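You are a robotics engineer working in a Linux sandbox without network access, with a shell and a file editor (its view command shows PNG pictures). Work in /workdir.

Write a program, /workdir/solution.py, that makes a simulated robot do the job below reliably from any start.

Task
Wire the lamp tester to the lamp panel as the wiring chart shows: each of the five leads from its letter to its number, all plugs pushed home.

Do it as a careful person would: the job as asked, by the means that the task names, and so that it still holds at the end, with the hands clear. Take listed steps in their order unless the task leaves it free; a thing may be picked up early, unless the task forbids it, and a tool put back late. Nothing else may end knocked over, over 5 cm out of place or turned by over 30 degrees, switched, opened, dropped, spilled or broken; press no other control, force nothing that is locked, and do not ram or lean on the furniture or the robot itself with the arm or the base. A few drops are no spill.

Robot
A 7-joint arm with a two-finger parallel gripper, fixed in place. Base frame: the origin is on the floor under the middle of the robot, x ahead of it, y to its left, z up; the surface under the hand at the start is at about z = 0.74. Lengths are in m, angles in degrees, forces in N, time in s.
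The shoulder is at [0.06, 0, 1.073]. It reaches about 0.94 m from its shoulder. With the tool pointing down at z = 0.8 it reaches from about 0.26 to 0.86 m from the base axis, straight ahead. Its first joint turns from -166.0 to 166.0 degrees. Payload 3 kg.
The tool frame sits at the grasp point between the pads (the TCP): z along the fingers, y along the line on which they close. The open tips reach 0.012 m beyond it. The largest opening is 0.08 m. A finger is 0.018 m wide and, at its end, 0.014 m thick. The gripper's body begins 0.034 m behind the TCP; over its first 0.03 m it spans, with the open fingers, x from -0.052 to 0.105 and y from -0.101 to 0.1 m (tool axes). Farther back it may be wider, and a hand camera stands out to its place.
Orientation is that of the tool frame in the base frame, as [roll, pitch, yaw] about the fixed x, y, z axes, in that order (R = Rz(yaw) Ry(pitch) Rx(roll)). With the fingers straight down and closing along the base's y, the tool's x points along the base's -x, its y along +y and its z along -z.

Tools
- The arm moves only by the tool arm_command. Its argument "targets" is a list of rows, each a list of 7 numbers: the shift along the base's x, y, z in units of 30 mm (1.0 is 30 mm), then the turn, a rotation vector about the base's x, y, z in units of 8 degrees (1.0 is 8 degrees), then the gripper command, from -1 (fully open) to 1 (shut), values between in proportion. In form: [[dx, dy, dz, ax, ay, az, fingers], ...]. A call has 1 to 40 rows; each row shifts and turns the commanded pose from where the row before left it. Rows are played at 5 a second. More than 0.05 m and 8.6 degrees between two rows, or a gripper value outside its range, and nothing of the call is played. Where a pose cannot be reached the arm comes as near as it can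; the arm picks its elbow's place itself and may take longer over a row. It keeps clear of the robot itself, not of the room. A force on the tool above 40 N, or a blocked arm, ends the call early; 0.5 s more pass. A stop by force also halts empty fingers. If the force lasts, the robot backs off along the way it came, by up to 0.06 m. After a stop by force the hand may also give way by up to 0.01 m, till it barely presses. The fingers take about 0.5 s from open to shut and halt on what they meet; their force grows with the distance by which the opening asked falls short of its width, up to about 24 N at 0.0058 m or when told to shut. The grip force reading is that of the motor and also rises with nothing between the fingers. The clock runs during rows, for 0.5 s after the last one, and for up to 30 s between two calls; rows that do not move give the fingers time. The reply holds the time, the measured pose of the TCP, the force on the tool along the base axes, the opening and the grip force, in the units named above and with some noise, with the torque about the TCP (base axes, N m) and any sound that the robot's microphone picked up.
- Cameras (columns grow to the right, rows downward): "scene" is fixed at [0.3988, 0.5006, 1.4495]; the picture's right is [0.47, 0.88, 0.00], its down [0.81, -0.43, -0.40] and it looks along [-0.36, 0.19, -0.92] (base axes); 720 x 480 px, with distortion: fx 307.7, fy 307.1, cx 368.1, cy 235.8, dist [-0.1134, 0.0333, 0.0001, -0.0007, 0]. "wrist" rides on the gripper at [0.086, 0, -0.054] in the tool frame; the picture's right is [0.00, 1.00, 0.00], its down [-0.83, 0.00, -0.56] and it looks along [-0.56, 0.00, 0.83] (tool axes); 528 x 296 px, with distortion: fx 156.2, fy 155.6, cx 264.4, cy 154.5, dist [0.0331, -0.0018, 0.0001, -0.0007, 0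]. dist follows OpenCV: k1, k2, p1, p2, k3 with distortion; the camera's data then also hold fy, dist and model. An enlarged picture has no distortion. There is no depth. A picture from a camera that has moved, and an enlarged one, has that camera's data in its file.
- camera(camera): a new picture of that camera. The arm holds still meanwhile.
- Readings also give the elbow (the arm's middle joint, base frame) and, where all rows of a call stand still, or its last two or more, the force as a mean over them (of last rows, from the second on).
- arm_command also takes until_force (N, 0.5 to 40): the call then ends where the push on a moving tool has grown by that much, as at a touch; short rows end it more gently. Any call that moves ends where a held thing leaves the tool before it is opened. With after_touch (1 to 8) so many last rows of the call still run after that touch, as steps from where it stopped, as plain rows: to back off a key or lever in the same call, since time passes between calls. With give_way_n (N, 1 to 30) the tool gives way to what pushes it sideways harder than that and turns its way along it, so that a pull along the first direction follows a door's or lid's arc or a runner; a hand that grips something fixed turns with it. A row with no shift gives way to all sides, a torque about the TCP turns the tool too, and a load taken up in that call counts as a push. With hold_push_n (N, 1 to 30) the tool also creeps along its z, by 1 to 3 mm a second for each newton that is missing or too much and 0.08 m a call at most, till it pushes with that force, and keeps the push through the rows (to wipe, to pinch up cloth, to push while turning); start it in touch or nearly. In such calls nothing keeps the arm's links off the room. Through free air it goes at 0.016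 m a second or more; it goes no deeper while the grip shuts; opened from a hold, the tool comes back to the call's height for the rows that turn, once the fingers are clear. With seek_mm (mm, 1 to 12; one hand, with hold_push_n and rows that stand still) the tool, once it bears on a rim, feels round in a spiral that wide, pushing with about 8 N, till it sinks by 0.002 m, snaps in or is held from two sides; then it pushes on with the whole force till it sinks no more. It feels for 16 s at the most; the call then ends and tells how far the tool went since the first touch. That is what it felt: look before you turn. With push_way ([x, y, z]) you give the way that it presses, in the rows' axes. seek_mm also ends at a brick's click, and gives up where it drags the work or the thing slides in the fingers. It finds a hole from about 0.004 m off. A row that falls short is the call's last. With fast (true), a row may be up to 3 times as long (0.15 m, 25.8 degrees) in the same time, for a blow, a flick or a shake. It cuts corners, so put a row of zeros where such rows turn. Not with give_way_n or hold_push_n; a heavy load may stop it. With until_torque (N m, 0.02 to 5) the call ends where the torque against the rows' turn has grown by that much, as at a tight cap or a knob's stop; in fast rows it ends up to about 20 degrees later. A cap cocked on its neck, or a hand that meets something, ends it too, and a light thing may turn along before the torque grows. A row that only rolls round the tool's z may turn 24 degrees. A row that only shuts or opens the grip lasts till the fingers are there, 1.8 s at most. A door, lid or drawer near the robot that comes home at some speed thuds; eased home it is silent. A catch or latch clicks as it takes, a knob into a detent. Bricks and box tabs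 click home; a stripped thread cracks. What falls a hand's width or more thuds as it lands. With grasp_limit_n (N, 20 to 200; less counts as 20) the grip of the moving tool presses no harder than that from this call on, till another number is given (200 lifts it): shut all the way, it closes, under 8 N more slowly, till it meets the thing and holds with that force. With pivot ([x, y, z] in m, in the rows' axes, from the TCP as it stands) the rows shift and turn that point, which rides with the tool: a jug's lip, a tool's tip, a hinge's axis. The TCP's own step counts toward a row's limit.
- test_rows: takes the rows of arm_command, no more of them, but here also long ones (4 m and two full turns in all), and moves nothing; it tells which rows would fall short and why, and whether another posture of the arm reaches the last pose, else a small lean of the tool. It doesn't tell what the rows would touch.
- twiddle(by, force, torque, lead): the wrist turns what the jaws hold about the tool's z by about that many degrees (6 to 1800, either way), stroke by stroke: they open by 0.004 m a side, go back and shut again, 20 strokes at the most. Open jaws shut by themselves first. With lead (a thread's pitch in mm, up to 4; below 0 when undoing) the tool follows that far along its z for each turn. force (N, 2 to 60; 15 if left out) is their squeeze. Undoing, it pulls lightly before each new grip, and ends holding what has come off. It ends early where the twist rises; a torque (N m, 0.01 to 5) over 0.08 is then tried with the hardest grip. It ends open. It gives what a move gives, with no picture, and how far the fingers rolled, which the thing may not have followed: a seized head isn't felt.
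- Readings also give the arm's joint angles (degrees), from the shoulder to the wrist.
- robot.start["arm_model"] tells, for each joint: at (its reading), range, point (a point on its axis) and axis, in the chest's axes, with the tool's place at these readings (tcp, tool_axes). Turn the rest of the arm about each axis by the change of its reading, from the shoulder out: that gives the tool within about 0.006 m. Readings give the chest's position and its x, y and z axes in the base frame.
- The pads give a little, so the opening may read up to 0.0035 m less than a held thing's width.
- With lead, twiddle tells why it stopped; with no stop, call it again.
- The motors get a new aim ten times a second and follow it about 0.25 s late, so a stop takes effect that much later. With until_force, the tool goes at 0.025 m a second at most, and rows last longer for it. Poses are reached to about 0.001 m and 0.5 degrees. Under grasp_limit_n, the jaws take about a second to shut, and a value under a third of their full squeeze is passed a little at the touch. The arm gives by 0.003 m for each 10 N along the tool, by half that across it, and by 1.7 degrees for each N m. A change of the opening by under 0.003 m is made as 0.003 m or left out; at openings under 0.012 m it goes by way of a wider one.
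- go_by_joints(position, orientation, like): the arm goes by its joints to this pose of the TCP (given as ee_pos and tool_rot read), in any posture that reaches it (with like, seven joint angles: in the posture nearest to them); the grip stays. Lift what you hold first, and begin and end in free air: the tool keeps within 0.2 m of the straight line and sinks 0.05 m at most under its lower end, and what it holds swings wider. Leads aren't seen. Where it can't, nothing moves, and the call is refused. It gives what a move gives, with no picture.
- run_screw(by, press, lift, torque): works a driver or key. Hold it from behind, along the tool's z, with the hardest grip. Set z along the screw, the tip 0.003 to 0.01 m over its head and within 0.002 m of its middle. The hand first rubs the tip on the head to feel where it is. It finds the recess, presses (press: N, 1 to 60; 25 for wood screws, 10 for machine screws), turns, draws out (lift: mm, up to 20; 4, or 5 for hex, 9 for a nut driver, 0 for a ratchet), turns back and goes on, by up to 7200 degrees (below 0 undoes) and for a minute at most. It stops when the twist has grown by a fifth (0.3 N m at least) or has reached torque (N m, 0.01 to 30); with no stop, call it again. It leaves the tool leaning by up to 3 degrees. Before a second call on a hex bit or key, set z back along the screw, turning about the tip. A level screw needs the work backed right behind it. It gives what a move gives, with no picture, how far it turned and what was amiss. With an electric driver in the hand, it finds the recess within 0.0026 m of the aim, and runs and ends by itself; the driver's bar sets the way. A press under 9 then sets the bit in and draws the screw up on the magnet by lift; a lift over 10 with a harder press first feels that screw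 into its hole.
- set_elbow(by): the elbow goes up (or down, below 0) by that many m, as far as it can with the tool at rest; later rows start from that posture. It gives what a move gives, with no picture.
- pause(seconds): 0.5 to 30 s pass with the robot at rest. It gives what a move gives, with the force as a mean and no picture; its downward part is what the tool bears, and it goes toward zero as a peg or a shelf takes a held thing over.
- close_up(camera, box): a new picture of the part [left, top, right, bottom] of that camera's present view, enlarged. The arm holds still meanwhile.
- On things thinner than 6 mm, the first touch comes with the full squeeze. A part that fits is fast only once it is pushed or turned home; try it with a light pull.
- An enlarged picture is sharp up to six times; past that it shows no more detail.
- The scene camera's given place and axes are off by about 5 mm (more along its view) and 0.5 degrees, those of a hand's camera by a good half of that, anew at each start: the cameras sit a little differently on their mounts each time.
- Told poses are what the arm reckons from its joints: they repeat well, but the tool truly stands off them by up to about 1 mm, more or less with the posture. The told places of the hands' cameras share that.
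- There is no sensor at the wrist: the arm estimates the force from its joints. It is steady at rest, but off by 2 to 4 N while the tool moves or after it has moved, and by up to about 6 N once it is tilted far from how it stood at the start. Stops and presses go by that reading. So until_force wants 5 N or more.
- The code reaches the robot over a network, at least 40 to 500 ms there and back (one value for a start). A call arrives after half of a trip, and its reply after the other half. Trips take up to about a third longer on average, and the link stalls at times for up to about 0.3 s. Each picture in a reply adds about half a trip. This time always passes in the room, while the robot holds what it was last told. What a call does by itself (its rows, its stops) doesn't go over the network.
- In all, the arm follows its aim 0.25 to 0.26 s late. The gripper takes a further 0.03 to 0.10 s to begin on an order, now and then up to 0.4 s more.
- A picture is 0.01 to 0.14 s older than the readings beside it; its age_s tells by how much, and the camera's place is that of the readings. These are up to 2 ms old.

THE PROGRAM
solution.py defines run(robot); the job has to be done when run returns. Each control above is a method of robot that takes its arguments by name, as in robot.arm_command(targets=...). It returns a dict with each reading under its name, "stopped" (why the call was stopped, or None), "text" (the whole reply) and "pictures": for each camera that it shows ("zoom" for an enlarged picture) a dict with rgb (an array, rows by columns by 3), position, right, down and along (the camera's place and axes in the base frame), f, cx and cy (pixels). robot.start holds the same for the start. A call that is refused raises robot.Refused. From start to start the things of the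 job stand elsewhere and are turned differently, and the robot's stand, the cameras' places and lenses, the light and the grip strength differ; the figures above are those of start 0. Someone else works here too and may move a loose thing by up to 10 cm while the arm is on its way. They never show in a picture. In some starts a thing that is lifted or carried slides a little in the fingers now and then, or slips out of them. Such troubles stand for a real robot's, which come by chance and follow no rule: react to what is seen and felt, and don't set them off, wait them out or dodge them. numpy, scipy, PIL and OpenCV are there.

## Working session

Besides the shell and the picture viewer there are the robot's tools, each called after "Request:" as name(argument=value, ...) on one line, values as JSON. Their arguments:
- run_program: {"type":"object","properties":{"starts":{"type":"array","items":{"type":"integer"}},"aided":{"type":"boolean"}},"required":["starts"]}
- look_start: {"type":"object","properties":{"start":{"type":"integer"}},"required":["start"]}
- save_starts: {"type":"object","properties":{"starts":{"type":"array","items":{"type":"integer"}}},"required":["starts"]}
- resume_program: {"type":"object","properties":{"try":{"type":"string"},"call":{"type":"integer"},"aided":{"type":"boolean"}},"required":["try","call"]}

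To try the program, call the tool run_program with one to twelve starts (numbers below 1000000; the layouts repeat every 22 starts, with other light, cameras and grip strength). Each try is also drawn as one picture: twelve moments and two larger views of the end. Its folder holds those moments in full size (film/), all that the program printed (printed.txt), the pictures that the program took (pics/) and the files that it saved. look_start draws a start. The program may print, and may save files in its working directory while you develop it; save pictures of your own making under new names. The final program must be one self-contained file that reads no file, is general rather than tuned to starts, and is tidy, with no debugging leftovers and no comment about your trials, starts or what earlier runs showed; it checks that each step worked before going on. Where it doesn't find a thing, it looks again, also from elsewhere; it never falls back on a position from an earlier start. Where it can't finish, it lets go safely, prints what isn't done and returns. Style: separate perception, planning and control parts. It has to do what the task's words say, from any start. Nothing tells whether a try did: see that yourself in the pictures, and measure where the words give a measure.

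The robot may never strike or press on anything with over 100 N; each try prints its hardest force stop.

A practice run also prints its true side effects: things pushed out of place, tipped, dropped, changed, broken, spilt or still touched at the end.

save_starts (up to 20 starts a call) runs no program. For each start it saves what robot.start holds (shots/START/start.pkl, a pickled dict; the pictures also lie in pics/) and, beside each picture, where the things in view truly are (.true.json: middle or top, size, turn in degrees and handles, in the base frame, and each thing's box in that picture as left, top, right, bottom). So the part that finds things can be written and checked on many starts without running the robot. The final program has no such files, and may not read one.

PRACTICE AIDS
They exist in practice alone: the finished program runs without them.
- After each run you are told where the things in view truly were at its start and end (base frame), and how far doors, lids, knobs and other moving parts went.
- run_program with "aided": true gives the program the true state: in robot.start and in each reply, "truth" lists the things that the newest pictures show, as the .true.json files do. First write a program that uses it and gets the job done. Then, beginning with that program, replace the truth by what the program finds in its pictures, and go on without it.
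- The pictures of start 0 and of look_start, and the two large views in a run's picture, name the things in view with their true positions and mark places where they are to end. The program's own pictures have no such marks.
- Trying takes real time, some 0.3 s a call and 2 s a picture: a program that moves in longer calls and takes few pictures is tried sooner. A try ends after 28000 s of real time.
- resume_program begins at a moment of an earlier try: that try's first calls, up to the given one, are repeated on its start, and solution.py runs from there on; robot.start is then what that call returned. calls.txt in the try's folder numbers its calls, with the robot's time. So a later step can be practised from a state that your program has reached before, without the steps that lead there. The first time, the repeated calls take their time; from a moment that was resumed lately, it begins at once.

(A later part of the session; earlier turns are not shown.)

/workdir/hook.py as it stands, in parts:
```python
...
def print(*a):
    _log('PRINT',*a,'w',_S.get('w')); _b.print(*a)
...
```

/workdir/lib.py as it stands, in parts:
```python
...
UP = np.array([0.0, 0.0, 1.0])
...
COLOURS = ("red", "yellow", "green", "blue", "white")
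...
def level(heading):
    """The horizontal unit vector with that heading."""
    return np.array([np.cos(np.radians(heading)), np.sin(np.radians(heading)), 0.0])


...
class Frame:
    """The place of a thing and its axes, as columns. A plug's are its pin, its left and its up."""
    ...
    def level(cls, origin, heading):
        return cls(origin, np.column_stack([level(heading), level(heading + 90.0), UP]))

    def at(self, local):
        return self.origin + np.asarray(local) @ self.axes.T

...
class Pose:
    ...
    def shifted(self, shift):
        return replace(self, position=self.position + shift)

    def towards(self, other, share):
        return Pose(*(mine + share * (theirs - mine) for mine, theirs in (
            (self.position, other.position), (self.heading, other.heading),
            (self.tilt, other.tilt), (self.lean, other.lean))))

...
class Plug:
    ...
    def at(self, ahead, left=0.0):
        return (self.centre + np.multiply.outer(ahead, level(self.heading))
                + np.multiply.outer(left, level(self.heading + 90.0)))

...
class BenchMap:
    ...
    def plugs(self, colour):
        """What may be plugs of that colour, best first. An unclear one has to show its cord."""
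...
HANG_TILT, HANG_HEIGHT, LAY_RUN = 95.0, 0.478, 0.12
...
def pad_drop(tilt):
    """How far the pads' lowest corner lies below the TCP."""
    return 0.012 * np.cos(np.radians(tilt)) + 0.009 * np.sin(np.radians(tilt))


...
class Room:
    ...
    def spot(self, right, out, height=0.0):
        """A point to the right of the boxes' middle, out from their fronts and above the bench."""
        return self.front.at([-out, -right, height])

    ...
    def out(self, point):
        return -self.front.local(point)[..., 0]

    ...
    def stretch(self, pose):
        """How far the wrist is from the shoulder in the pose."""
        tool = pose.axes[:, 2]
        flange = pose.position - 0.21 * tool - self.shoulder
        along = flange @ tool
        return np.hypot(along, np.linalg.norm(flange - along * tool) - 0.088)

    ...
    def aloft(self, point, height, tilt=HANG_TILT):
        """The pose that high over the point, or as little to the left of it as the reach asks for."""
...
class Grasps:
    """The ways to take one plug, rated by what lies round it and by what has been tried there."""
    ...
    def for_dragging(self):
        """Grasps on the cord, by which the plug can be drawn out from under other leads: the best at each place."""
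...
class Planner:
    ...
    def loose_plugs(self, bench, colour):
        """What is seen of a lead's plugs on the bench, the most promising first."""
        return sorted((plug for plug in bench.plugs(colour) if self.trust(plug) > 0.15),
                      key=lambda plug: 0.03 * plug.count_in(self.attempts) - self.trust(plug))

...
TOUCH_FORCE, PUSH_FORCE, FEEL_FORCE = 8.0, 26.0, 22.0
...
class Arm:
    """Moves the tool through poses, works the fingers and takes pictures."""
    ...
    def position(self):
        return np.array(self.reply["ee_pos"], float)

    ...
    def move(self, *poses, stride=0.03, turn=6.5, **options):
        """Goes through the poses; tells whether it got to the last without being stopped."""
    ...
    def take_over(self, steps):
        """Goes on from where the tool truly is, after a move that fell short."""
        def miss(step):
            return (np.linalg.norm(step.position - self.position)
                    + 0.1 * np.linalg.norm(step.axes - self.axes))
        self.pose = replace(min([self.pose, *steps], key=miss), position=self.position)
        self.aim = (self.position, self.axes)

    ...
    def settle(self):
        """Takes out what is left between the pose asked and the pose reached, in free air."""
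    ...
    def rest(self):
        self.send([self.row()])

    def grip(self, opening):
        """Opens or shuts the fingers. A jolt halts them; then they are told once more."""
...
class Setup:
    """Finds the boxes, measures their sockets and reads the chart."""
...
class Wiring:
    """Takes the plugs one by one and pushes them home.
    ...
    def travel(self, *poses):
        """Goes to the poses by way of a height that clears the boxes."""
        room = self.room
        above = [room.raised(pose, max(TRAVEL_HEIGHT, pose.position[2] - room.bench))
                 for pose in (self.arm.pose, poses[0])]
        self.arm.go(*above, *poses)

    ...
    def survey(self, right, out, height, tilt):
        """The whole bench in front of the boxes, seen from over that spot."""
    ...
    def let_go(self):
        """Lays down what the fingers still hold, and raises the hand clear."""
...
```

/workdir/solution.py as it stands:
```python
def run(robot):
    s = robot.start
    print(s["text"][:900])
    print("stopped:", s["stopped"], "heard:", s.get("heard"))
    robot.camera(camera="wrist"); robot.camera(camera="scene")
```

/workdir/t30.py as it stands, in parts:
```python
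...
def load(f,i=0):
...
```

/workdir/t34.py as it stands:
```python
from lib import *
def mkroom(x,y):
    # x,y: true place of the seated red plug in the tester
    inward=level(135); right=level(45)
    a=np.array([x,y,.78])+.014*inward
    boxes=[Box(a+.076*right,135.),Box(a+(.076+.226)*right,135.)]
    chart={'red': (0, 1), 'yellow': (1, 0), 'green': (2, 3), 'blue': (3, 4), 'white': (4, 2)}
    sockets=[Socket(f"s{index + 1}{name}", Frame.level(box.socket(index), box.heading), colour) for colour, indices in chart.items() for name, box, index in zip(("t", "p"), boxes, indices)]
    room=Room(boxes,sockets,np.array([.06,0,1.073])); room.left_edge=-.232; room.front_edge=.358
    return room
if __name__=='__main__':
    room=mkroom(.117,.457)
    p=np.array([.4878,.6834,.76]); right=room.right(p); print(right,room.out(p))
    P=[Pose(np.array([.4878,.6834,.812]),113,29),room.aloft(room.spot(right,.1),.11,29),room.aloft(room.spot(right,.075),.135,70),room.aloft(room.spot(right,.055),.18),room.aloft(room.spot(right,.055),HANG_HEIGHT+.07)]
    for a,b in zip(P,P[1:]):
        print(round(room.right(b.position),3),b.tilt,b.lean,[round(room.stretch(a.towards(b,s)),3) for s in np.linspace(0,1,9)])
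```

Request:
resume_program(try="039_start219", call=163, aided=true)

```text
start 219: the program ran to its end; ended at 305 s after 2 calls; force stops 1, the hardest at 40 N; side effects: none; picture: runs/046_start219/film.png
truly, at the start (base frame, m): green lead middle [0.246, 0.375, 0.743]; green plug middle [0.135, 0.433, 0.746], turned -127.0 degrees; green plug middle [0.158, 0.468, 0.746], turned -131.0 degrees; white lead middle [0.205, 0.457, 0.743]; white plug middle [0.119, 0.55, 0.746], turned -146.0 degrees; white plug middle [0.156, 0.574, 0.746], turned -148.0 degrees; red lead middle [0.327, 0.423, 0.743]; red plug middle [0.221, 0.492, 0.746], turned -131.0 degrees; red plug middle [0.248, 0.521, 0.746], turned -138.0 degrees; blue lead middle [0.303, 0.533, 0.743]; blue plug middle [0.209, 0.618, 0.746], turned -142.0 degrees; blue plug middle [0.243, 0.645, 0.746], turned -142.0 degrees; yellow lead middle [0.405, 0.611, 0.743]; yellow plug middle [0.345, 0.722, 0.746], turned -161.0 degrees; yellow plug middle [0.386, 0.736, 0.746], turned -161.0 degrees
truly, at the end (base frame, m): green lead middle [0.262, 0.603, 0.76]; green plug middle [0.287, 0.768, 0.78], turned -135.0 degrees; green plug middle [0.1, 0.582, 0.78], turned 45.0 degrees; white lead middle [0.205, 0.457, 0.743]; white plug middle [0.119, 0.55, 0.746], turned -146.0 degrees; red lead middle [0.327, 0.423, 0.743]; red plug middle [0.221, 0.492, 0.746], turned -131.0 degrees; red plug middle [0.248, 0.521, 0.746], turned -138.0 degrees; blue lead middle [0.29, 0.629, 0.761]; blue plug middle [0.314, 0.795, 0.78], turned -134.0 degrees; blue plug middle [0.127, 0.609, 0.78], turned 45.0 degrees; yellow lead middle [0.405, 0.611, 0.743]
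clock: 304.7
ee_pos: [0.2592, 0.3839, 0.7527]
tool_rot: [180.0, 0.0, 53.5]
ft_force: [-2.1, 0.3, 1.1]
ft_torque: [0.0, -0.36, 0.06]
width: 0.0171
grasp_force: 0.1
joint angles: [56.5, 24.5, 3.9, 146.8, -10.6, 9.0, -163.0]
elbow: [0.169, 0.175, 1.3269]
joints allow a turn about the tool's z of: [340.0, -90.0]
chest position: [-0.0001, -0.0001, 1.0731]
chest axes: [[1.0, 0.0, 0.0], [0.0, 1.0, 0.0001], [0.0, -0.0001, 1.0]]
stops so far: 1, the hardest at 40 N
stopped in row 6: the force on the tool passed its limit at 40 N (the readings are from after the stop); the commanded pose is now the measured one
stopped: stopped in row 6: the force on the tool passed its limit at 40 N (the readings are from after the stop); the commanded pose is now the measured one heard: None
```

Request:
resume_program(try="039_start219", call=166, aided=true)

```text
start 219: the program ran to its end; ended at 310 s after 2 calls; force stops 0; side effects: wt white lead is still touched; picture: runs/047_start219/film.png
truly, at the start (base frame, m): green lead middle [0.246, 0.375, 0.743]; green plug middle [0.135, 0.433, 0.746], turned -127.0 degrees; green plug middle [0.158, 0.468, 0.746], turned -131.0 degrees; white lead middle [0.205, 0.457, 0.743]; white plug middle [0.119, 0.55, 0.746], turned -146.0 degrees; white plug middle [0.156, 0.574, 0.746], turned -148.0 degrees; red lead middle [0.327, 0.423, 0.743]; red plug middle [0.221, 0.492, 0.746], turned -131.0 degrees; red plug middle [0.248, 0.521, 0.746], turned -138.0 degrees; blue lead middle [0.303, 0.533, 0.743]; blue plug middle [0.209, 0.618, 0.746], turned -142.0 degrees; blue plug middle [0.243, 0.645, 0.746], turned -142.0 degrees; yellow lead middle [0.405, 0.611, 0.743]; yellow plug middle [0.345, 0.722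, 0.746], turned -161.0 degrees; yellow plug middle [0.386, 0.736, 0.746], turned -161.0 degrees
truly, at the end (base frame, m): green lead middle [0.262, 0.603, 0.76]; green plug middle [0.287, 0.768, 0.78], turned -135.0 degrees; white lead middle [0.23, 0.375, 0.744]; white plug middle [0.157, 0.475, 0.746], turned -158.0 degrees; red lead middle [0.328, 0.422, 0.743]; blue lead middle [0.29, 0.629, 0.761]; blue plug middle [0.314, 0.795, 0.78], turned -134.0 degrees; yellow lead middle [0.405, 0.611, 0.743]
clock: 309.7
ee_pos: [0.2713, 0.3005, 0.7572]
tool_rot: [179.9, 0.1, 47.4]
ft_force: [-2.4, 0.3, 1.6]
ft_torque: [-0.14, -0.36, 0.25]
width: 0.0024
grasp_force: 25.7
joint angles: [50.5, 19.2, 1.5, 158.3, -12.5, 2.7, -163.0]
elbow: [0.174, 0.142, 1.3439]
joints allow a turn about the tool's z of: [340.0, -90.0]
chest position: [-0.0001, 0.0001, 1.0731]
chest axes: [[1.0, 0.0, 0.0], [0.0, 1.0, -0.0001], [0.0, 0.0001, 1.0]]
stops so far: 1, the hardest at 40 N
stopped: None heard: None
```

Request:
resume_program(try="039_start219", call=176, aided=true)

```text
start 219: the program ran to its end; ended at 332 s after 2 calls; force stops 0; side effects: none; picture: runs/048_start219/film.png
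truly, at the start (base frame, m): green lead middle [0.246, 0.375, 0.743]; green plug middle [0.135, 0.433, 0.746], turned -127.0 degrees; green plug middle [0.158, 0.468, 0.746], turned -131.0 degrees; white lead middle [0.205, 0.457, 0.743]; white plug middle [0.119, 0.55, 0.746], turned -146.0 degrees; white plug middle [0.156, 0.574, 0.746], turned -148.0 degrees; red lead middle [0.327, 0.423, 0.743]; red plug middle [0.221, 0.492, 0.746], turned -131.0 degrees; red plug middle [0.248, 0.521, 0.746], turned -138.0 degrees; blue lead middle [0.303, 0.533, 0.743]; blue plug middle [0.209, 0.618, 0.746], turned -142.0 degrees; blue plug middle [0.243, 0.645, 0.746], turned -142.0 degrees; yellow lead middle [0.405, 0.611, 0.743]; yellow plug middle [0.345, 0.722, 0.746], turned -161.0 degrees; yellow plug middle [0.386, 0.736, 0.746], turned -161.0 degrees
truly, at the end (base frame, m): green lead middle [0.262, 0.603, 0.76]; green plug middle [0.287, 0.768, 0.78], turned -135.0 degrees; green plug middle [0.1, 0.582, 0.78], turned 45.0 degrees; white lead middle [0.23, 0.375, 0.743]; white plug middle [0.157, 0.475, 0.746], turned -158.0 degrees; white plug middle [0.194, 0.498, 0.746], turned -151.0 degrees; red lead middle [0.328, 0.422, 0.743]; red plug middle [0.223, 0.488, 0.746], turned -122.0 degrees; red plug middle [0.248, 0.521, 0.746], turned -138.0 degrees; blue lead middle [0.29, 0.629, 0.761]; blue plug middle [0.314, 0.795, 0.78], turned -134.0 degrees; blue plug middle [0.127, 0.609, 0.78], turned 45.0 degrees; yellow lead middle [0.405, 0.611, 0.743]; yellow plug middle [0.345, 0.722, 0.746], turned -161.0 degrees
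every row is in reach
stopped: None heard: None
```

```bash
cd /workdir; grep -c "CORD" runs/03[0-7]*/log.txt runs/040*/log.txt | awk -F: '{s+=$2} END {print s" cord grasps"}'; grep -h -A3 "grasp CORD" runs/02[5-9]*/log.txt runs/03[0-7]*/log.txt runs/040*/log.txt | grep -E "cmd|took" | cut -c1-200 | head -80; grep -l "40 N" runs/0[2-4]*/log.txt
```

```text
14 cord grasps
[289 594s]  took w 0.0026 off [-0.4  0.4  0.1] F [0.4 0.  1. ]
[227 385s]  took w 0.0023 off [0.1 0.3 0.5] F [ 0.9  0.2 -0.4]
[246 426s]  took w 0.0023 off [-0.   0.2  0.9] F [1.6 1.5 2.4]
[520 998s]  took w 0.0015 off [ 0.4 -0.1  0.6] F [-0.3 -0.7  0.3]
[573 1099s]  took w 0.0015 off [ 0.4 -0.4  0.1] F [-0.1 -0.3 -0.3]
[366 779s]  took w 0.0017 off [-0.2  0.   0.5] F [-0.9  0.4 -0.7]
[254 479s]  took w 0.0026 off [ 0.7 -0.2  0.7] F [0.8 1.1 0.2]
[287 650s]  took w 0.0017 off [0.1 0.3 0.9] F [ 0.7  0.2 -0.2]
[214 388s]  took w 0.0021 off [0.2 0.2 0.4] F [-0.4 -0.3  2. ]
[284 556s]  took w 0.0012 off [-0.5 -0.6  0.4] F [ 0.5 -0.9  0.2]
[277 562s]  took w 0.0019 off [0.2 0.3 1.1] F [0.2 0.  0.3]
[167 295s]  took w 0.0021 off [-0.4  0.4  0.6] F [-2.7 -1.4  4.1]
[290 567s]  took w 0.0019 off [0.3 0.  0.4] F [ 0.4 -2.9 -0.2]
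[159 334s]  took w 0.0021 off [-0.1  0.1  0.7] F [-0.2 -0.7 -0.9]
[160 334s]    cmd {} stop:  heard: pop  F [-1.9, 0.7, -2.5] w 0.0021
[284 612s]  took w 0.0021 off [-0.3  0.2  0.3] F [ 0.6 -0.8  0.8]
[287 563s]  took w 0.0026 off [-0.5  0.2  0.3] F [-0.5 -0.1 -1.5]
[163 320s]    cmd {} stop: stopped in row 1: the force on the tool passed its limit at 40 N (the readings are from after the stop); the commanded pose is now the measured one heard: None  F [-0.3, -1.
[164 322s]  took w 0.002 off [-0.2  0.3  1.2] F [-0.4 -1.4  0. ]
[286 527s]  took w 0.0016 off [0.2 0.6 0.5] F [-1.7  0.5  1. ]
[237 506s]  took w 0.0024 off [ 0.7 -0.3  0.7] F [ 1.5 -0.6  3.3]
[315 679s]  took w 0.0024 off [-0.2 -0.7  0.6] F [ 2.6 -0.1  1.6]
[171 320s]  took w 0.0024 off [-0.1  0.1  0.5] F [-3.3 -0.2  1. ]
[287 586s]  took w 0.0025 off [-0.2  0.1  0.7] F [-0.3  1.1  1.8]
runs/021_start15/log.txt
runs/021_start16/log.txt
runs/021_start21/log.txt
runs/022_start24/log.txt
runs/022_start29/log.txt
runs/022_start40/log.txt
runs/023_start49/log.txt
runs/037_start90/log.txt
```

Request:
resume_program(try="039_start219", call=174, aided=true)

```text
start 219: the program ran to its end; ended at 330 s after 2 calls; force stops 0; side effects: none; picture: runs/049_start219/film.png
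truly, at the start (base frame, m): green lead middle [0.246, 0.375, 0.743]; green plug middle [0.135, 0.433, 0.746], turned -127.0 degrees; green plug middle [0.158, 0.468, 0.746], turned -131.0 degrees; white lead middle [0.205, 0.457, 0.743]; white plug middle [0.119, 0.55, 0.746], turned -146.0 degrees; white plug middle [0.156, 0.574, 0.746], turned -148.0 degrees; red lead middle [0.327, 0.423, 0.743]; red plug middle [0.221, 0.492, 0.746], turned -131.0 degrees; red plug middle [0.248, 0.521, 0.746], turned -138.0 degrees; blue lead middle [0.303, 0.533, 0.743]; blue plug middle [0.209, 0.618, 0.746], turned -142.0 degrees; blue plug middle [0.243, 0.645, 0.746], turned -142.0 degrees; yellow lead middle [0.405, 0.611, 0.743]; yellow plug middle [0.345, 0.722, 0.746], turned -161.0 degrees; yellow plug middle [0.386, 0.736, 0.746], turned -161.0 degrees
truly, at the end (base frame, m): green lead middle [0.262, 0.603, 0.76]; green plug middle [0.287, 0.768, 0.78], turned -135.0 degrees; green plug middle [0.1, 0.582, 0.78], turned 45.0 degrees; white lead middle [0.23, 0.375, 0.743]; white plug middle [0.157, 0.475, 0.746], turned -158.0 degrees; white plug middle [0.194, 0.498, 0.746], turned -151.0 degrees; red lead middle [0.328, 0.422, 0.743]; red plug middle [0.223, 0.488, 0.746], turned -122.0 degrees; red plug middle [0.248, 0.521, 0.746], turned -138.0 degrees; blue lead middle [0.29, 0.629, 0.761]; blue plug middle [0.314, 0.795, 0.78], turned -134.0 degrees; blue plug middle [0.127, 0.609, 0.78], turned 45.0 degrees; yellow lead middle [0.405, 0.611, 0.743]; yellow plug middle [0.345, 0.722, 0.746], turned -161.0 degrees
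clock: 329.5
ee_pos: [0.1823, 0.4334, 0.8497]
tool_rot: [179.9, -28.9, 127.0]
ft_force: [-4.1, 0.4, 1.6]
mean force: [-4.09, 0.41, 1.58]
ft_torque: [0.09, -0.42, -0.18]
width: 0.0204
grasp_force: 0.1
joint angles: [53.7, 9.1, 20.5, 147.9, 74.8, 20.4, 55.9]
elbow: [0.111, 0.1191, 1.3731]
joints allow a turn about the tool's z of: [60.0, -260.0]
chest position: [-0.0001, -0.0, 1.0731]
chest axes: [[1.0, 0.0, 0.0], [0.0, 1.0, 0.0], [0.0, 0.0, 1.0]]
stops so far: 1, the hardest at 40 N
stopped: None heard: None
```

```bash
cd /workdir; for f in $(grep -l "40 N" runs/0[2-4]*/log.txt); do echo "== $f"; grep -B2 -A1 "40 N" $f | cut -c1-130,200-300; done
```

```text
== runs/021_start15/log.txt
[31 48s]  close green(-87,95)h5s1.00 (array([-0.3, -0.3,  0.5]), 0, 90)
[32 48s]  grasp CORD cost 0.57 skew 149 tilt 0 off -208.8 tips 0.4 slide 0 draw 0.008
[37 59s]    cmd {'until_force': 8.0} stop: stopped in row 6: the force on the tool passed its limit at 40 N (the readings are fromone  F [0.3, 1.6, 1.5] w 0.0149
[38 62s]  took w 0.0023 off [ 0.4 -0.4  0.4] F [-1.3  1.6  0.6]
== runs/021_start16/log.txt
[161 285s]  close red(99,84)h11s1.00 (array([ 0.2,  0.4, -0.1]), -1, 90)
[162 285s]  grasp CORD cost 1.27 skew -118 tilt 0 off -216.6 tips 0.4 slide 0 draw 0.008
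[171 302s]    cmd {} stop: stopped in row 1: the force on the tool passed its limit at 40 N (the readings are from after the stop), -1.0] w 0.014
[171 303s] PRINT Trying again: the red lead is not held properly. w 0.014
== runs/021_start21/log.txt
[50 95s]  close blue(103,65)h-7s1.00 (array([-0.6,  0.8, -0.4]), 0, 90)
[51 95s]  grasp CORD cost 0.57 skew 140 tilt 0 off -211.7 tips 0.4 slide 0 draw 0.008
[58 109s]    cmd {} stop: stopped in row 1: the force on the tool passed its limit at 40 N (the readings are from after the stop);5, 2.3] w 0.0068
[58 110s]  took w 0.0068 off [0.1 0.7 0.6] F [-3.  -1.5  2.3]
== runs/022_start24/log.txt
[175 330s]  close white(-1,175)h-15s1.00 (array([-0.4,  0.1, -1. ]), 0, 90)
[176 330s]  grasp CORD cost 0.51 skew 15 tilt 0 off -175.2 tips 0.4 slide 0 draw 0.008
[184 341s]    cmd {} stop: stopped in row 1: the force on the tool passed its limit at 40 N (the readings are from after the stop), -0.6] w 0.0022
[185 343s]  took w 0.0022 off [-0. -1.  1.] F [ 0.6 -0.1 -0.6]
== runs/022_start29/log.txt
[332 696s]  grasp CORD cost 1.20 skew 25 tilt 0 off -153.9 tips 0.4 slide 0 draw 0.008
[337 710s] PRINT Trying again: the red lead is not held properly. w 0.0
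[338 710s]    cmd {} stop: stopped in row 1: the force on the tool passed its limit at 40 N (the readings are from after the stop)2, 3.2] w 0.012
[344 720s] SURVEY r(42,38)h17s0.90 r(2,52)h38s0.85 r(57,74)h9s0.59 r(51,101)h68s0.50 y(85,123)h143s0.55 b(60,94)h-127s0.61 b(29,7059,71)h24s0.60 w(77,113)h25s0.57 w(93,147)h25s0.52
== runs/022_start40/log.txt
[148 300s]  close green(-90,112)h1s1.00 (array([-1.4,  0.3, -0.7]), 0, 90)
[149 300s]  grasp CORD cost 0.57 skew 155 tilt 0 off -203.8 tips 0.4 slide 0 draw 0.008
[154 314s]    cmd {'until_force': 8.0} stop: stopped in row 6: the force on the tool passed its limit at 40 N (the readings are fr None  F [1.2, 1.6, 0.6] w 0.0153
[155 317s]  took w 0.0024 off [0.4 0.3 0.8] F [1.2 1.8 0.1]
== runs/023_start49/log.txt
[160 307s]  close white(-52,58)h16s1.00 (array([-0.7, -0.1, -0.2]), -1, 90)
[161 307s]  grasp CORD cost 0.56 skew 69 tilt 0 off -216.3 tips 0.4 slide 0 draw 0.008
[168 320s]    cmd {'until_force': 8.0} stop: stopped in row 6: the force on the tool passed its limit at 40 N (the readings are fr None  F [0.0, -1.8, -0.4] w 0.0161
[169 323s]  took w 0.0021 off [0.3 0.1 0.9] F [ 0.2 -1.8 -0.2]
== runs/037_start90/log.txt
[155 306s]  close white(86,45)h85s1.00 (array([ 0.4, -0.5, -0.1]), 1, 90)
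[156 306s]  grasp CORD cost 0.51 skew -92 tilt 0 off -126.5 tips 0.4 slide 0 draw 0.008
[163 320s]    cmd {} stop: stopped in row 1: the force on the tool passed its limit at 40 N (the readings are from after the stop).4, 0.1] w 0.004
[164 322s]  took w 0.002 off [-0.2  0.3  1.2] F [-0.4 -1.4  0. ]
```

```bash
cd /workdir; cat > dev3.py <<'EOF'


def run(robot):
    arm=Arm(robot); room=Setup(arm).room(); w=Wiring(arm,room); out=[]
    import json
    WAYS=[('A',0.0,0.004,0),('B',0.0,0.001,0),('C',0.0005,0.001,0),('D',0.0,0.001,8)]
    n=0
    for rep in range(2):
      for colour in COLOURS:
        try:
            bench=w.survey(*w.SURVEY_SPOTS[0]); plugs=w.planner.loose_plugs(bench,colour)
            if not plugs: continue
            G=[g for g in Grasps(room,bench,plugs[0],[]).for_dragging() if g.pose.tilt==0 and g.cost<0.8 and abs(g.pose.heading-135)<110]
            if not G: continue
            g=G[(len(G)*(1+rep))//3]
            for k in range(4):
                name,up,stride,tilt=WAYS[(n+k)%4]
                pose=replace(g.pose,tilt=float(tilt)).shifted(UP*(up+pad_drop(tilt)-pad_drop(0)))
                arm.grip(g.opening); w.travel(pose.shifted(0.02*UP)) if k==0 else arm.move(pose.shifted(0.02*UP))
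                arm.settle()
                arm.move(pose,stride=stride,until_force=TOUCH_FORCE); s1=(arm.reply['stopped'] or '')
                z1=(arm.position[2]-pose.position[2]+up)*1000+.4; f1=arm.reply['ft_force'][2]
                arm.opening=0.0; arm.rest(); s2=(arm.reply['stopped'] or '')
                if s2: arm.take_over([]); arm.rest()
                z2=(arm.position[2]-pose.position[2]+up)*1000+.4; w1=arm.width
                arm.move(pose.shifted(0.03*UP),pose.shifted(0.008*UP),stride=0.015); w2=arm.width
                arm.move(pose.shifted(0.002*UP),stride=0.004)
                arm.grip(g.opening); arm.move(pose.shifted(0.02*UP))
                out.append((name,'40' if '40 N' in s1 else 't' if s1 else '', '40' if '40 N' in s2 else '',round(z1,1),round(z2,1),w1,w2,f1))
            n+=1
        except Trouble as t: print(t); w.let_go()
    json.dump(out,open('out.json','w'))
EOF
cat lib.py dev3.py > solution.py; python3 -c "import solution"
cat > t35.py <<'EOF'
from t34 import *
import lib
L=[(117,457),(46,528),(188,457),(117,387),(46,457),(152,422),(82,493),(223,422),(152,493),(223,493),(11,493),(81,422),(258,457)]
for x,y in L:
    room=mkroom(x/1000,y/1000); s=''
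    for right in (0.1,0.17,0.24):
        P=[room.aloft(room.spot(right,.1),.11,29),room.aloft(room.spot(right,.075),.135,70),room.aloft(room.spot(right,.055),.18),room.aloft(room.spot(right,.055),HANG_HEIGHT+.07)]
        s+=' | '+' '.join(f'{room.right(p.position)*100:.0f}/{p.lean:.0f}' for p in P)+' %.3f'%max(room.stretch(a.towards(b,t)) for a,b in zip(P,P[1:]) for t in np.linspace(0,1,9))
    l=Frame.level(room.spot(0.03,0.27),215); P=[room.aloft(l.at([.02,-.01,0]),HANG_HEIGHT+.06),room.aloft(l.at([-LAY_RUN-.03,0,0]),HANG_HEIGHT-LAY_RUN)]
    print(x,y,s,'| lay',[round(float(room.stretch(p)),3) for p in P])
EOF
python3 t35.py
```

```text
117 457  | 10/0 10/0 10/0 10/0 0.595 | 17/0 17/0 17/0 17/0 0.662 | 24/0 24/2 22/0 22/0 0.713 | lay [0.533, 0.675]
46 528  | 10/0 10/0 10/0 10/0 0.609 | 17/0 17/0 17/0 17/0 0.674 | 24/8 24/14 22/-10 20/0 0.719 | lay [0.511, 0.651]
188 457  | 10/0 10/0 10/0 10/0 0.642 | 17/0 17/0 17/0 17/0 0.709 | 24/16 20/12 18/-2 18/-22 0.717 | lay [0.595, 0.713]
117 387  | 10/0 10/0 10/0 10/0 0.546 | 17/0 17/0 17/0 17/0 0.613 | 24/0 24/0 24/0 24/0 0.681 | lay [0.508, 0.646]
46 457  | 10/0 10/0 10/0 10/0 0.552 | 17/0 17/0 17/0 17/0 0.618 | 24/0 24/0 24/0 24/0 0.685 | lay [0.474, 0.613]
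152 422  | 10/0 10/0 10/0 10/0 0.594 | 17/0 17/0 17/0 17/0 0.661 | 24/0 24/2 22/0 22/0 0.712 | lay [0.551, 0.692]
82 493  | 10/0 10/0 10/0 10/0 0.600 | 17/0 17/0 17/0 17/0 0.667 | 24/4 24/6 22/0 22/-8 0.713 | lay [0.52, 0.662]
223 422  | 10/0 10/0 10/0 10/0 0.645 | 17/0 17/0 17/0 17/0 0.712 | 24/16 20/14 18/-12 16/0 0.722 | lay [0.615, 0.713]
152 493  | 10/0 10/0 10/0 10/0 0.643 | 17/0 17/0 17/0 17/0 0.710 | 24/18 20/12 18/-4 18/-26 0.717 | lay [0.579, 0.704]
223 493  | 10/0 10/0 10/0 10/0 0.690 | 17/10 15/12 13/-4 13/-24 0.717 | 20/20 16/20 12/0 12/0 0.715 | lay [0.64, 0.711]
11 493  | 10/0 10/0 10/0 10/0 0.563 | 17/0 17/0 17/0 17/0 0.628 | 24/0 24/0 24/0 24/0 0.694 | lay [0.465, 0.602]
81 422  | 10/0 10/0 10/0 10/0 0.547 | 17/0 17/0 17/0 17/0 0.613 | 24/0 24/0 24/0 24/0 0.681 | lay [0.488, 0.627]
258 457  | 10/0 10/0 10/0 10/0 0.693 | 17/8 15/14 13/-10 11/0 0.721 | 22/28 16/22 12/0 12/0 0.717 | lay [0.658, 0.712]
```

Request:
run_program(starts=[219,90,49,40,15,24], aided=true)

```text
start 219: the program ran to its end; ended at 667 s after 471 calls; force stops 5, the hardest at 40 N; side effects: none; picture: runs/050_start219/film.png
truly, at the start (base frame, m): green lead middle [0.246, 0.375, 0.743]; green plug middle [0.135, 0.433, 0.746], turned -127.0 degrees; green plug middle [0.158, 0.468, 0.746], turned -131.0 degrees; white lead middle [0.205, 0.457, 0.743]; white plug middle [0.119, 0.55, 0.746], turned -146.0 degrees; white plug middle [0.156, 0.574, 0.746], turned -148.0 degrees; red lead middle [0.327, 0.423, 0.743]; red plug middle [0.221, 0.492, 0.746], turned -131.0 degrees; red plug middle [0.248, 0.521, 0.746], turned -138.0 degrees; blue lead middle [0.303, 0.533, 0.743]; blue plug middle [0.209, 0.618, 0.746], turned -142.0 degrees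; blue plug middle [0.243, 0.645, 0.746], turned -142.0 degrees; yellow lead middle [0.405, 0.611, 0.743]; yellow plug middle [0.345, 0.722, 0.746], turned -161.0 degrees; yellow plug middle [0.386, 0.736, 0.746], turned -161.0 degrees
truly, at the end (base frame, m): green lead middle [0.248, 0.378, 0.743]; green plug middle [0.135, 0.432, 0.746], turned -123.0 degrees; green plug middle [0.158, 0.469, 0.746], turned -127.0 degrees; white lead middle [0.205, 0.457, 0.743]; white plug middle [0.119, 0.55, 0.746], turned -146.0 degrees; white plug middle [0.152, 0.57, 0.746], turned -145.0 degrees; red lead middle [0.325, 0.419, 0.743]; red plug middle [0.221, 0.492, 0.746], turned -131.0 degrees; red plug middle [0.257, 0.525, 0.746], turned -128.0 degrees; blue lead middle [0.306, 0.535, 0.743]; blue plug middle [0.211, 0.618, 0.746], turned -142.0 degrees; blue plug middle [0.242, 0.645, 0.746], turned -141.0 degrees; yellow lead middle [0.407, 0.611, 0.743]; yellow plug middle [0.345, 0.722, 0.746], turned -161.0 degrees; yellow plug middle [0.387, 0.736, 0.746], turned -160.0 degrees; brake washer middle [0.488, 0.778, 0.744], turned 45.0 degrees

start 90: the program ran to its end; ended at 690 s after 465 calls; force stops 7, the hardest at 40 N; side effects: none; picture: runs/050_start90/film.png
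truly, at the start (base frame, m): green lead middle [0.267, 0.261, 0.742]; green plug middle [0.193, 0.363, 0.746], turned -154.0 degrees; green plug middle [0.232, 0.383, 0.746], turned -154.0 degrees; white lead middle [0.307, 0.425, 0.743]; white plug middle [0.188, 0.469, 0.746], turned -119.0 degrees; white plug middle [0.211, 0.505, 0.746], turned -123.0 degrees; red lead middle [0.356, 0.438, 0.743]; red plug middle [0.263, 0.526, 0.746], turned -140.0 degrees; red plug middle [0.299, 0.552, 0.746], turned -144.0 degrees; blue lead middle [0.451, 0.577, 0.743]; blue plug middle [0.335, 0.626, 0.746], turned -123.0 degrees; blue plug middle [0.359, 0.663, 0.746], turned -123.0 degrees; yellow lead middle [0.515, 0.637, 0.743]; yellow plug middle [0.422, 0.7, 0.746], turned -112.0 degrees; yellow plug middle [0.438, 0.741, 0.746], turned -112.0 degrees
truly, at the end (base frame, m): green lead middle [0.267, 0.262, 0.74]; green plug middle [0.188, 0.361, 0.746], turned -154.0 degrees; green plug middle [0.23, 0.383, 0.746], turned -154.0 degrees; white lead middle [0.306, 0.424, 0.743]; white plug middle [0.187, 0.47, 0.746], turned -118.0 degrees; white plug middle [0.211, 0.505, 0.746], turned -121.0 degrees; red lead middle [0.356, 0.438, 0.743]; red plug middle [0.263, 0.526, 0.746], turned -141.0 degrees; red plug middle [0.299, 0.551, 0.746], turned -145.0 degrees; blue lead middle [0.451, 0.569, 0.743]; blue plug middle [0.332, 0.621, 0.746], turned -128.0 degrees; blue plug middle [0.366, 0.658, 0.746], turned -122.0 degrees; yellow lead middle [0.515, 0.635, 0.743]; yellow plug middle [0.423, 0.699, 0.746], turned -116.0 degrees; yellow plug middle [0.439, 0.742, 0.746], turned -112.0 degrees; brake washer middle [0.558, 0.707, 0.744], turned 45.0 degrees

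start 49: the program ran to its end; ended at 721 s after 462 calls; force stops 8, the hardest at 40 N; side effects: none; picture: runs/050_start49/film.png
truly, at the start (base frame, m): green lead middle [0.309, 0.232, 0.743]; green plug middle [0.197, 0.291, 0.746], turned -128.0 degrees; green plug middle [0.224, 0.326, 0.746], turned -128.0 degrees; white lead middle [0.284, 0.33, 0.743]; white plug middle [0.165, 0.373, 0.746], turned -120.0 degrees; white plug middle [0.187, 0.411, 0.746], turned -120.0 degrees; red lead middle [0.375, 0.353, 0.743]; red plug middle [0.269, 0.423, 0.746], turned -133.0 degrees; red plug middle [0.299, 0.455, 0.746], turned -133.0 degrees; blue lead middle [0.404, 0.447, 0.743]; blue plug middle [0.295, 0.513, 0.746], turned -131.0 degrees; blue plug middle [0.324, 0.546, 0.746], turned -131.0 degrees; yellow lead middle [0.52, 0.537, 0.743]; yellow plug middle [0.42, 0.593, 0.746], turned -110.0 degrees; yellow plug middle [0.434, 0.634, 0.746], turned -110.0 degrees
truly, at the end (base frame, m): green lead middle [0.31, 0.231, 0.743]; green plug middle [0.197, 0.289, 0.746], turned -128.0 degrees; green plug middle [0.225, 0.326, 0.746], turned -128.0 degrees; white lead middle [0.293, 0.328, 0.743]; white plug middle [0.174, 0.369, 0.746], turned -122.0 degrees; white plug middle [0.197, 0.408, 0.746], turned -111.0 degrees; red lead middle [0.376, 0.354, 0.743]; red plug middle [0.269, 0.423, 0.746], turned -133.0 degrees; red plug middle [0.301, 0.457, 0.746], turned -134.0 degrees; blue lead middle [0.405, 0.447, 0.743]; blue plug middle [0.295, 0.512, 0.746], turned -129.0 degrees; blue plug middle [0.326, 0.546, 0.746], turned -130.0 degrees; yellow lead middle [0.519, 0.534, 0.743]; yellow plug middle [0.417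, 0.589, 0.746], turned -108.0 degrees; yellow plug middle [0.435, 0.634, 0.746], turned -112.0 degrees; brake washer middle [0.559, 0.636, 0.744], turned 45.0 degrees

start 40: the program ran to its end; ended at 709 s after 444 calls; force stops 4, the hardest at 40 N; side effects: none; picture: runs/050_start40/film.png
truly, at the start (base frame, m): green lead middle [0.176, 0.343, 0.743]; green plug middle [0.071, 0.413, 0.746], turned -134.0 degrees; green plug middle [0.101, 0.445, 0.746], turned -134.0 degrees; white lead middle [0.254, 0.388, 0.743]; white plug middle [0.157, 0.469, 0.746], turned -140.0 degrees; red lead middle [0.26, 0.503, 0.743]; blue lead middle [0.406, 0.542, 0.743]; blue plug middle [0.289, 0.591, 0.746], turned -122.0 degrees; blue plug middle [0.313, 0.628, 0.746], turned -122.0 degrees; yellow lead middle [0.354, 0.594, 0.743]; yellow plug middle [0.27, 0.678, 0.746], turned -117.0 degrees
truly, at the end (base frame, m): green lead middle [0.178, 0.345, 0.743]; green plug middle [0.071, 0.412, 0.746], turned -131.0 degrees; green plug middle [0.104, 0.449, 0.746], turned -137.0 degrees; white lead middle [0.255, 0.389, 0.743]; white plug middle [0.157, 0.469, 0.746], turned -140.0 degrees; white plug middle [0.194, 0.501, 0.746], turned -145.0 degrees; red lead middle [0.261, 0.502, 0.743]; red plug middle [0.169, 0.59, 0.746], turned -143.0 degrees; red plug middle [0.205, 0.615, 0.746], turned -145.0 degrees; blue lead middle [0.414, 0.549, 0.743]; blue plug middle [0.292, 0.589, 0.746], turned -123.0 degrees; blue plug middle [0.319, 0.631, 0.746], turned -110.0 degrees; yellow lead middle [0.358, 0.591, 0.743]; yellow plug middle [0.241, 0.646, 0.746], turned -129.0 degrees; yellow plug middle [0.272, 0.678, 0.746], turned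 -118.0 degrees; brake washer middle [0.453, 0.742, 0.744], turned 45.0 degrees

start 15: the program ran to its end; ended at 664 s after 476 calls; force stops 2, the hardest at 40 N; side effects: none; picture: runs/050_start15/film.png
truly, at the start (base frame, m): green lead middle [0.312, 0.365, 0.743]; green plug middle [0.202, 0.428, 0.746], turned -130.0 degrees; green plug middle [0.23, 0.461, 0.746], turned -130.0 degrees; white lead middle [0.375, 0.45, 0.743]; white plug middle [0.253, 0.498, 0.746], turned -112.0 degrees; white plug middle [0.283, 0.529, 0.746], turned -119.0 degrees; red lead middle [0.438, 0.485, 0.743]; red plug middle [0.338, 0.563, 0.746], turned -132.0 degrees; red plug middle [0.37, 0.591, 0.746], turned -145.0 degrees; blue lead middle [0.506, 0.477, 0.743]; blue plug middle [0.436, 0.579, 0.746], turned -157.0 degrees; blue plug middle [0.472, 0.603, 0.746], turned -156.0 degrees; yellow lead middle [0.606, 0.602, 0.743]; yellow plug middle [0.488, 0.649, 0.746], turned -122.0 degrees; yellow plug middle [0.512, 0.686, 0.746], turned -122.0 degrees
truly, at the end (base frame, m): green lead middle [0.31, 0.363, 0.743]; green plug middle [0.202, 0.425, 0.746], turned -135.0 degrees; green plug middle [0.228, 0.461, 0.746], turned -129.0 degrees; white lead middle [0.376, 0.452, 0.743]; white plug middle [0.254, 0.499, 0.746], turned -115.0 degrees; white plug middle [0.286, 0.534, 0.746], turned -120.0 degrees; red lead middle [0.438, 0.485, 0.743]; red plug middle [0.339, 0.565, 0.746], turned -136.0 degrees; red plug middle [0.368, 0.59, 0.746], turned -139.0 degrees; blue lead middle [0.503, 0.475, 0.743]; blue plug middle [0.436, 0.575, 0.746], turned -166.0 degrees; blue plug middle [0.473, 0.602, 0.746], turned -157.0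 degrees; yellow lead middle [0.606, 0.6, 0.743]; yellow plug middle [0.49, 0.648, 0.746], turned -121.0 degrees; yellow plug middle [0.512, 0.686, 0.746], turned -122.0 degrees; brake washer middle [0.594, 0.743, 0.744], turned 45.0 degrees

start 24: the program ran to its end; ended at 656 s after 466 calls; force stops 5, the hardest at 40 N; side effects: none; picture: runs/050_start24/film.png
truly, at the start (base frame, m): green lead middle [0.267, 0.261, 0.742]; green plug middle [0.193, 0.363, 0.746], turned -154.0 degrees; green plug middle [0.232, 0.383, 0.746], turned -154.0 degrees; white lead middle [0.307, 0.425, 0.743]; white plug middle [0.188, 0.469, 0.746], turned -119.0 degrees; white plug middle [0.211, 0.505, 0.746], turned -123.0 degrees; red lead middle [0.356, 0.438, 0.743]; red plug middle [0.263, 0.526, 0.746], turned -140.0 degrees; red plug middle [0.299, 0.552, 0.746], turned -144.0 degrees; blue lead middle [0.451, 0.577, 0.743]; blue plug middle [0.335, 0.626, 0.746], turned -123.0 degrees; blue plug middle [0.359, 0.663, 0.746], turned -123.0 degrees; yellow lead middle [0.515, 0.637, 0.743]; yellow plug middle [0.422, 0.7, 0.746], turned -112.0 degrees; yellow plug middle [0.438, 0.741, 0.746], turned -112.0 degrees; wiring chart middle [0.048, 0.792, 0.873], turned 46.0 degrees
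truly, at the end (base frame, m): green lead middle [0.266, 0.262, 0.74]; green plug middle [0.188, 0.361, 0.746], turned -154.0 degrees; green plug middle [0.227, 0.383, 0.746], turned -155.0 degrees; white lead middle [0.307, 0.424, 0.743]; white plug middle [0.187, 0.467, 0.746], turned -118.0 degrees; white plug middle [0.211, 0.505, 0.746], turned -121.0 degrees; red lead middle [0.357, 0.437, 0.743]; red plug middle [0.263, 0.526, 0.746], turned -141.0 degrees; red plug middle [0.304, 0.551, 0.746], turned -146.0 degrees; blue lead middle [0.449, 0.568, 0.743]; blue plug middle [0.334, 0.622, 0.746], turned -130.0 degrees; blue plug middle [0.363, 0.66, 0.746], turned -125.0 degrees; yellow lead middle [0.513, 0.63, 0.743]; yellow plug middle [0.423, 0.697, 0.746], turned -124.0 degrees; yellow plug middle [0.44, 0.741, 0.746], turned -115.0 degrees; brake washer middle [0.558, 0.707, 0.744], turned 45.0 degrees
```

```bash
cd /workdir; cat > t36.py <<'EOF'
import json,glob,sys,numpy as np
R=[r for f in glob.glob(f'runs/{sys.argv[1]}*/out.json') for r in json.load(open(f))]
for k in sorted({r[0] for r in R}):
    Q=[r for r in R if r[0]==k]
    print(k,len(Q),'down40',sum(r[1]=='40' for r in Q),'touch',sum(r[1]=='t' for r in Q),'grip40',sum(r[2]=='40' for r in Q),'z1',np.round(np.percentile([r[3] for r in Q],[5,50,95]),1),'z2',np.round(np.percentile([r[4] for r in Q],[5,50,95]),1),'missed',sum(r[5]<=.0005 for r in Q),'lost',sum(r[6]<=.0005<r[5] for r in Q),'w',np.round(np.percentile([r[6]*1000 for r in Q],[10,50,90]),1))
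    print('   ',[r[1:] for r in Q if '40' in r[1:3]][:5])
EOF
python3 t36.py 050
```

```text
A 59 down40 3 touch 0 grip40 3 z1 [0.6 0.9 1.5] z2 [0.6 0.9 1.5] missed 0 lost 0 w [1.7 2.1 2.4]
    [['40', '', 1.5, 1.4, 0.0023, 0.0023, 0.4], ['', '40', 0.8, 0.6, 0.002, 0.002, 0.3], ['40', '', 0.8, 0.8, 0.002, 0.0019, 0.0], ['', '40', 0.9, 0.9, 0.0014, 0.0014, 0.5], ['40', '', 0.9, 0.9, 0.0018, 0.0018, 0.1]]
B 59 down40 1 touch 8 grip40 9 z1 [0.3 0.8 1.5] z2 [0.3 0.9 1.6] missed 0 lost 0 w [1.7 2.2 2.4]
    [['', '40', 1.4, 1.4, 0.0017, 0.0017, 5.2], ['', '40', 1.5, 1.6, 0.002, 0.002, 3.8], ['40', '', 1.0, 1.1, 0.0024, 0.0024, 0.9], ['', '40', 0.8, 0.9, 0.0024, 0.0024, 2.6], ['', '40', 0.8, 1.0, 0.0022, 0.0022, 1.8]]
C 59 down40 0 touch 3 grip40 8 z1 [0.4 0.8 1.4] z2 [0.4 0.8 1.6] missed 0 lost 0 w [1.7 2.1 2.4]
    [['', '40', 1.3, 1.3, 0.0023, 0.0023, 2.4], ['', '40', 1.4, 1.4, 0.0017, 0.0017, 2.3], ['', '40', 1.4, 1.6, 0.0023, 0.0023, 2.9], ['', '40', 0.5, 1.0, 0.002, 0.002, 2.3], ['', '40', 0.8, 0.8, 0.0015, 0.0015, 4.3]]
D 59 down40 1 touch 7 grip40 5 z1 [0.3 0.8 1.4] z2 [0.3 0.7 1.4] missed 0 lost 0 w [2.3 2.4 2.7]
    [['', '40', 1.3, 1.3, 0.0023, 0.0023, 5.5], ['', '40', 0.8, 0.9, 0.0025, 0.0025, 6.9], ['', '40', 0.7, 0.7, 0.0021, 0.0021, 2.2], ['', '40', 0.9, 0.9, 0.0027, 0.0027, 2.1], ['', '40', 1.0, 0.9, 0.0024, 0.0024, 7.0]]
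```

```bash
cd /workdir; sed -i "s/WAYS=.*/WAYS=[('A',0.0,0.004,0),('E',0.0005,0.004,0),('F',0.001,0.004,0),('G',0.0015,0.004,0)]/" dev3.py; cat lib.py dev3.py > solution.py; python3 -c "import solution"
```

```text
(no output)
```

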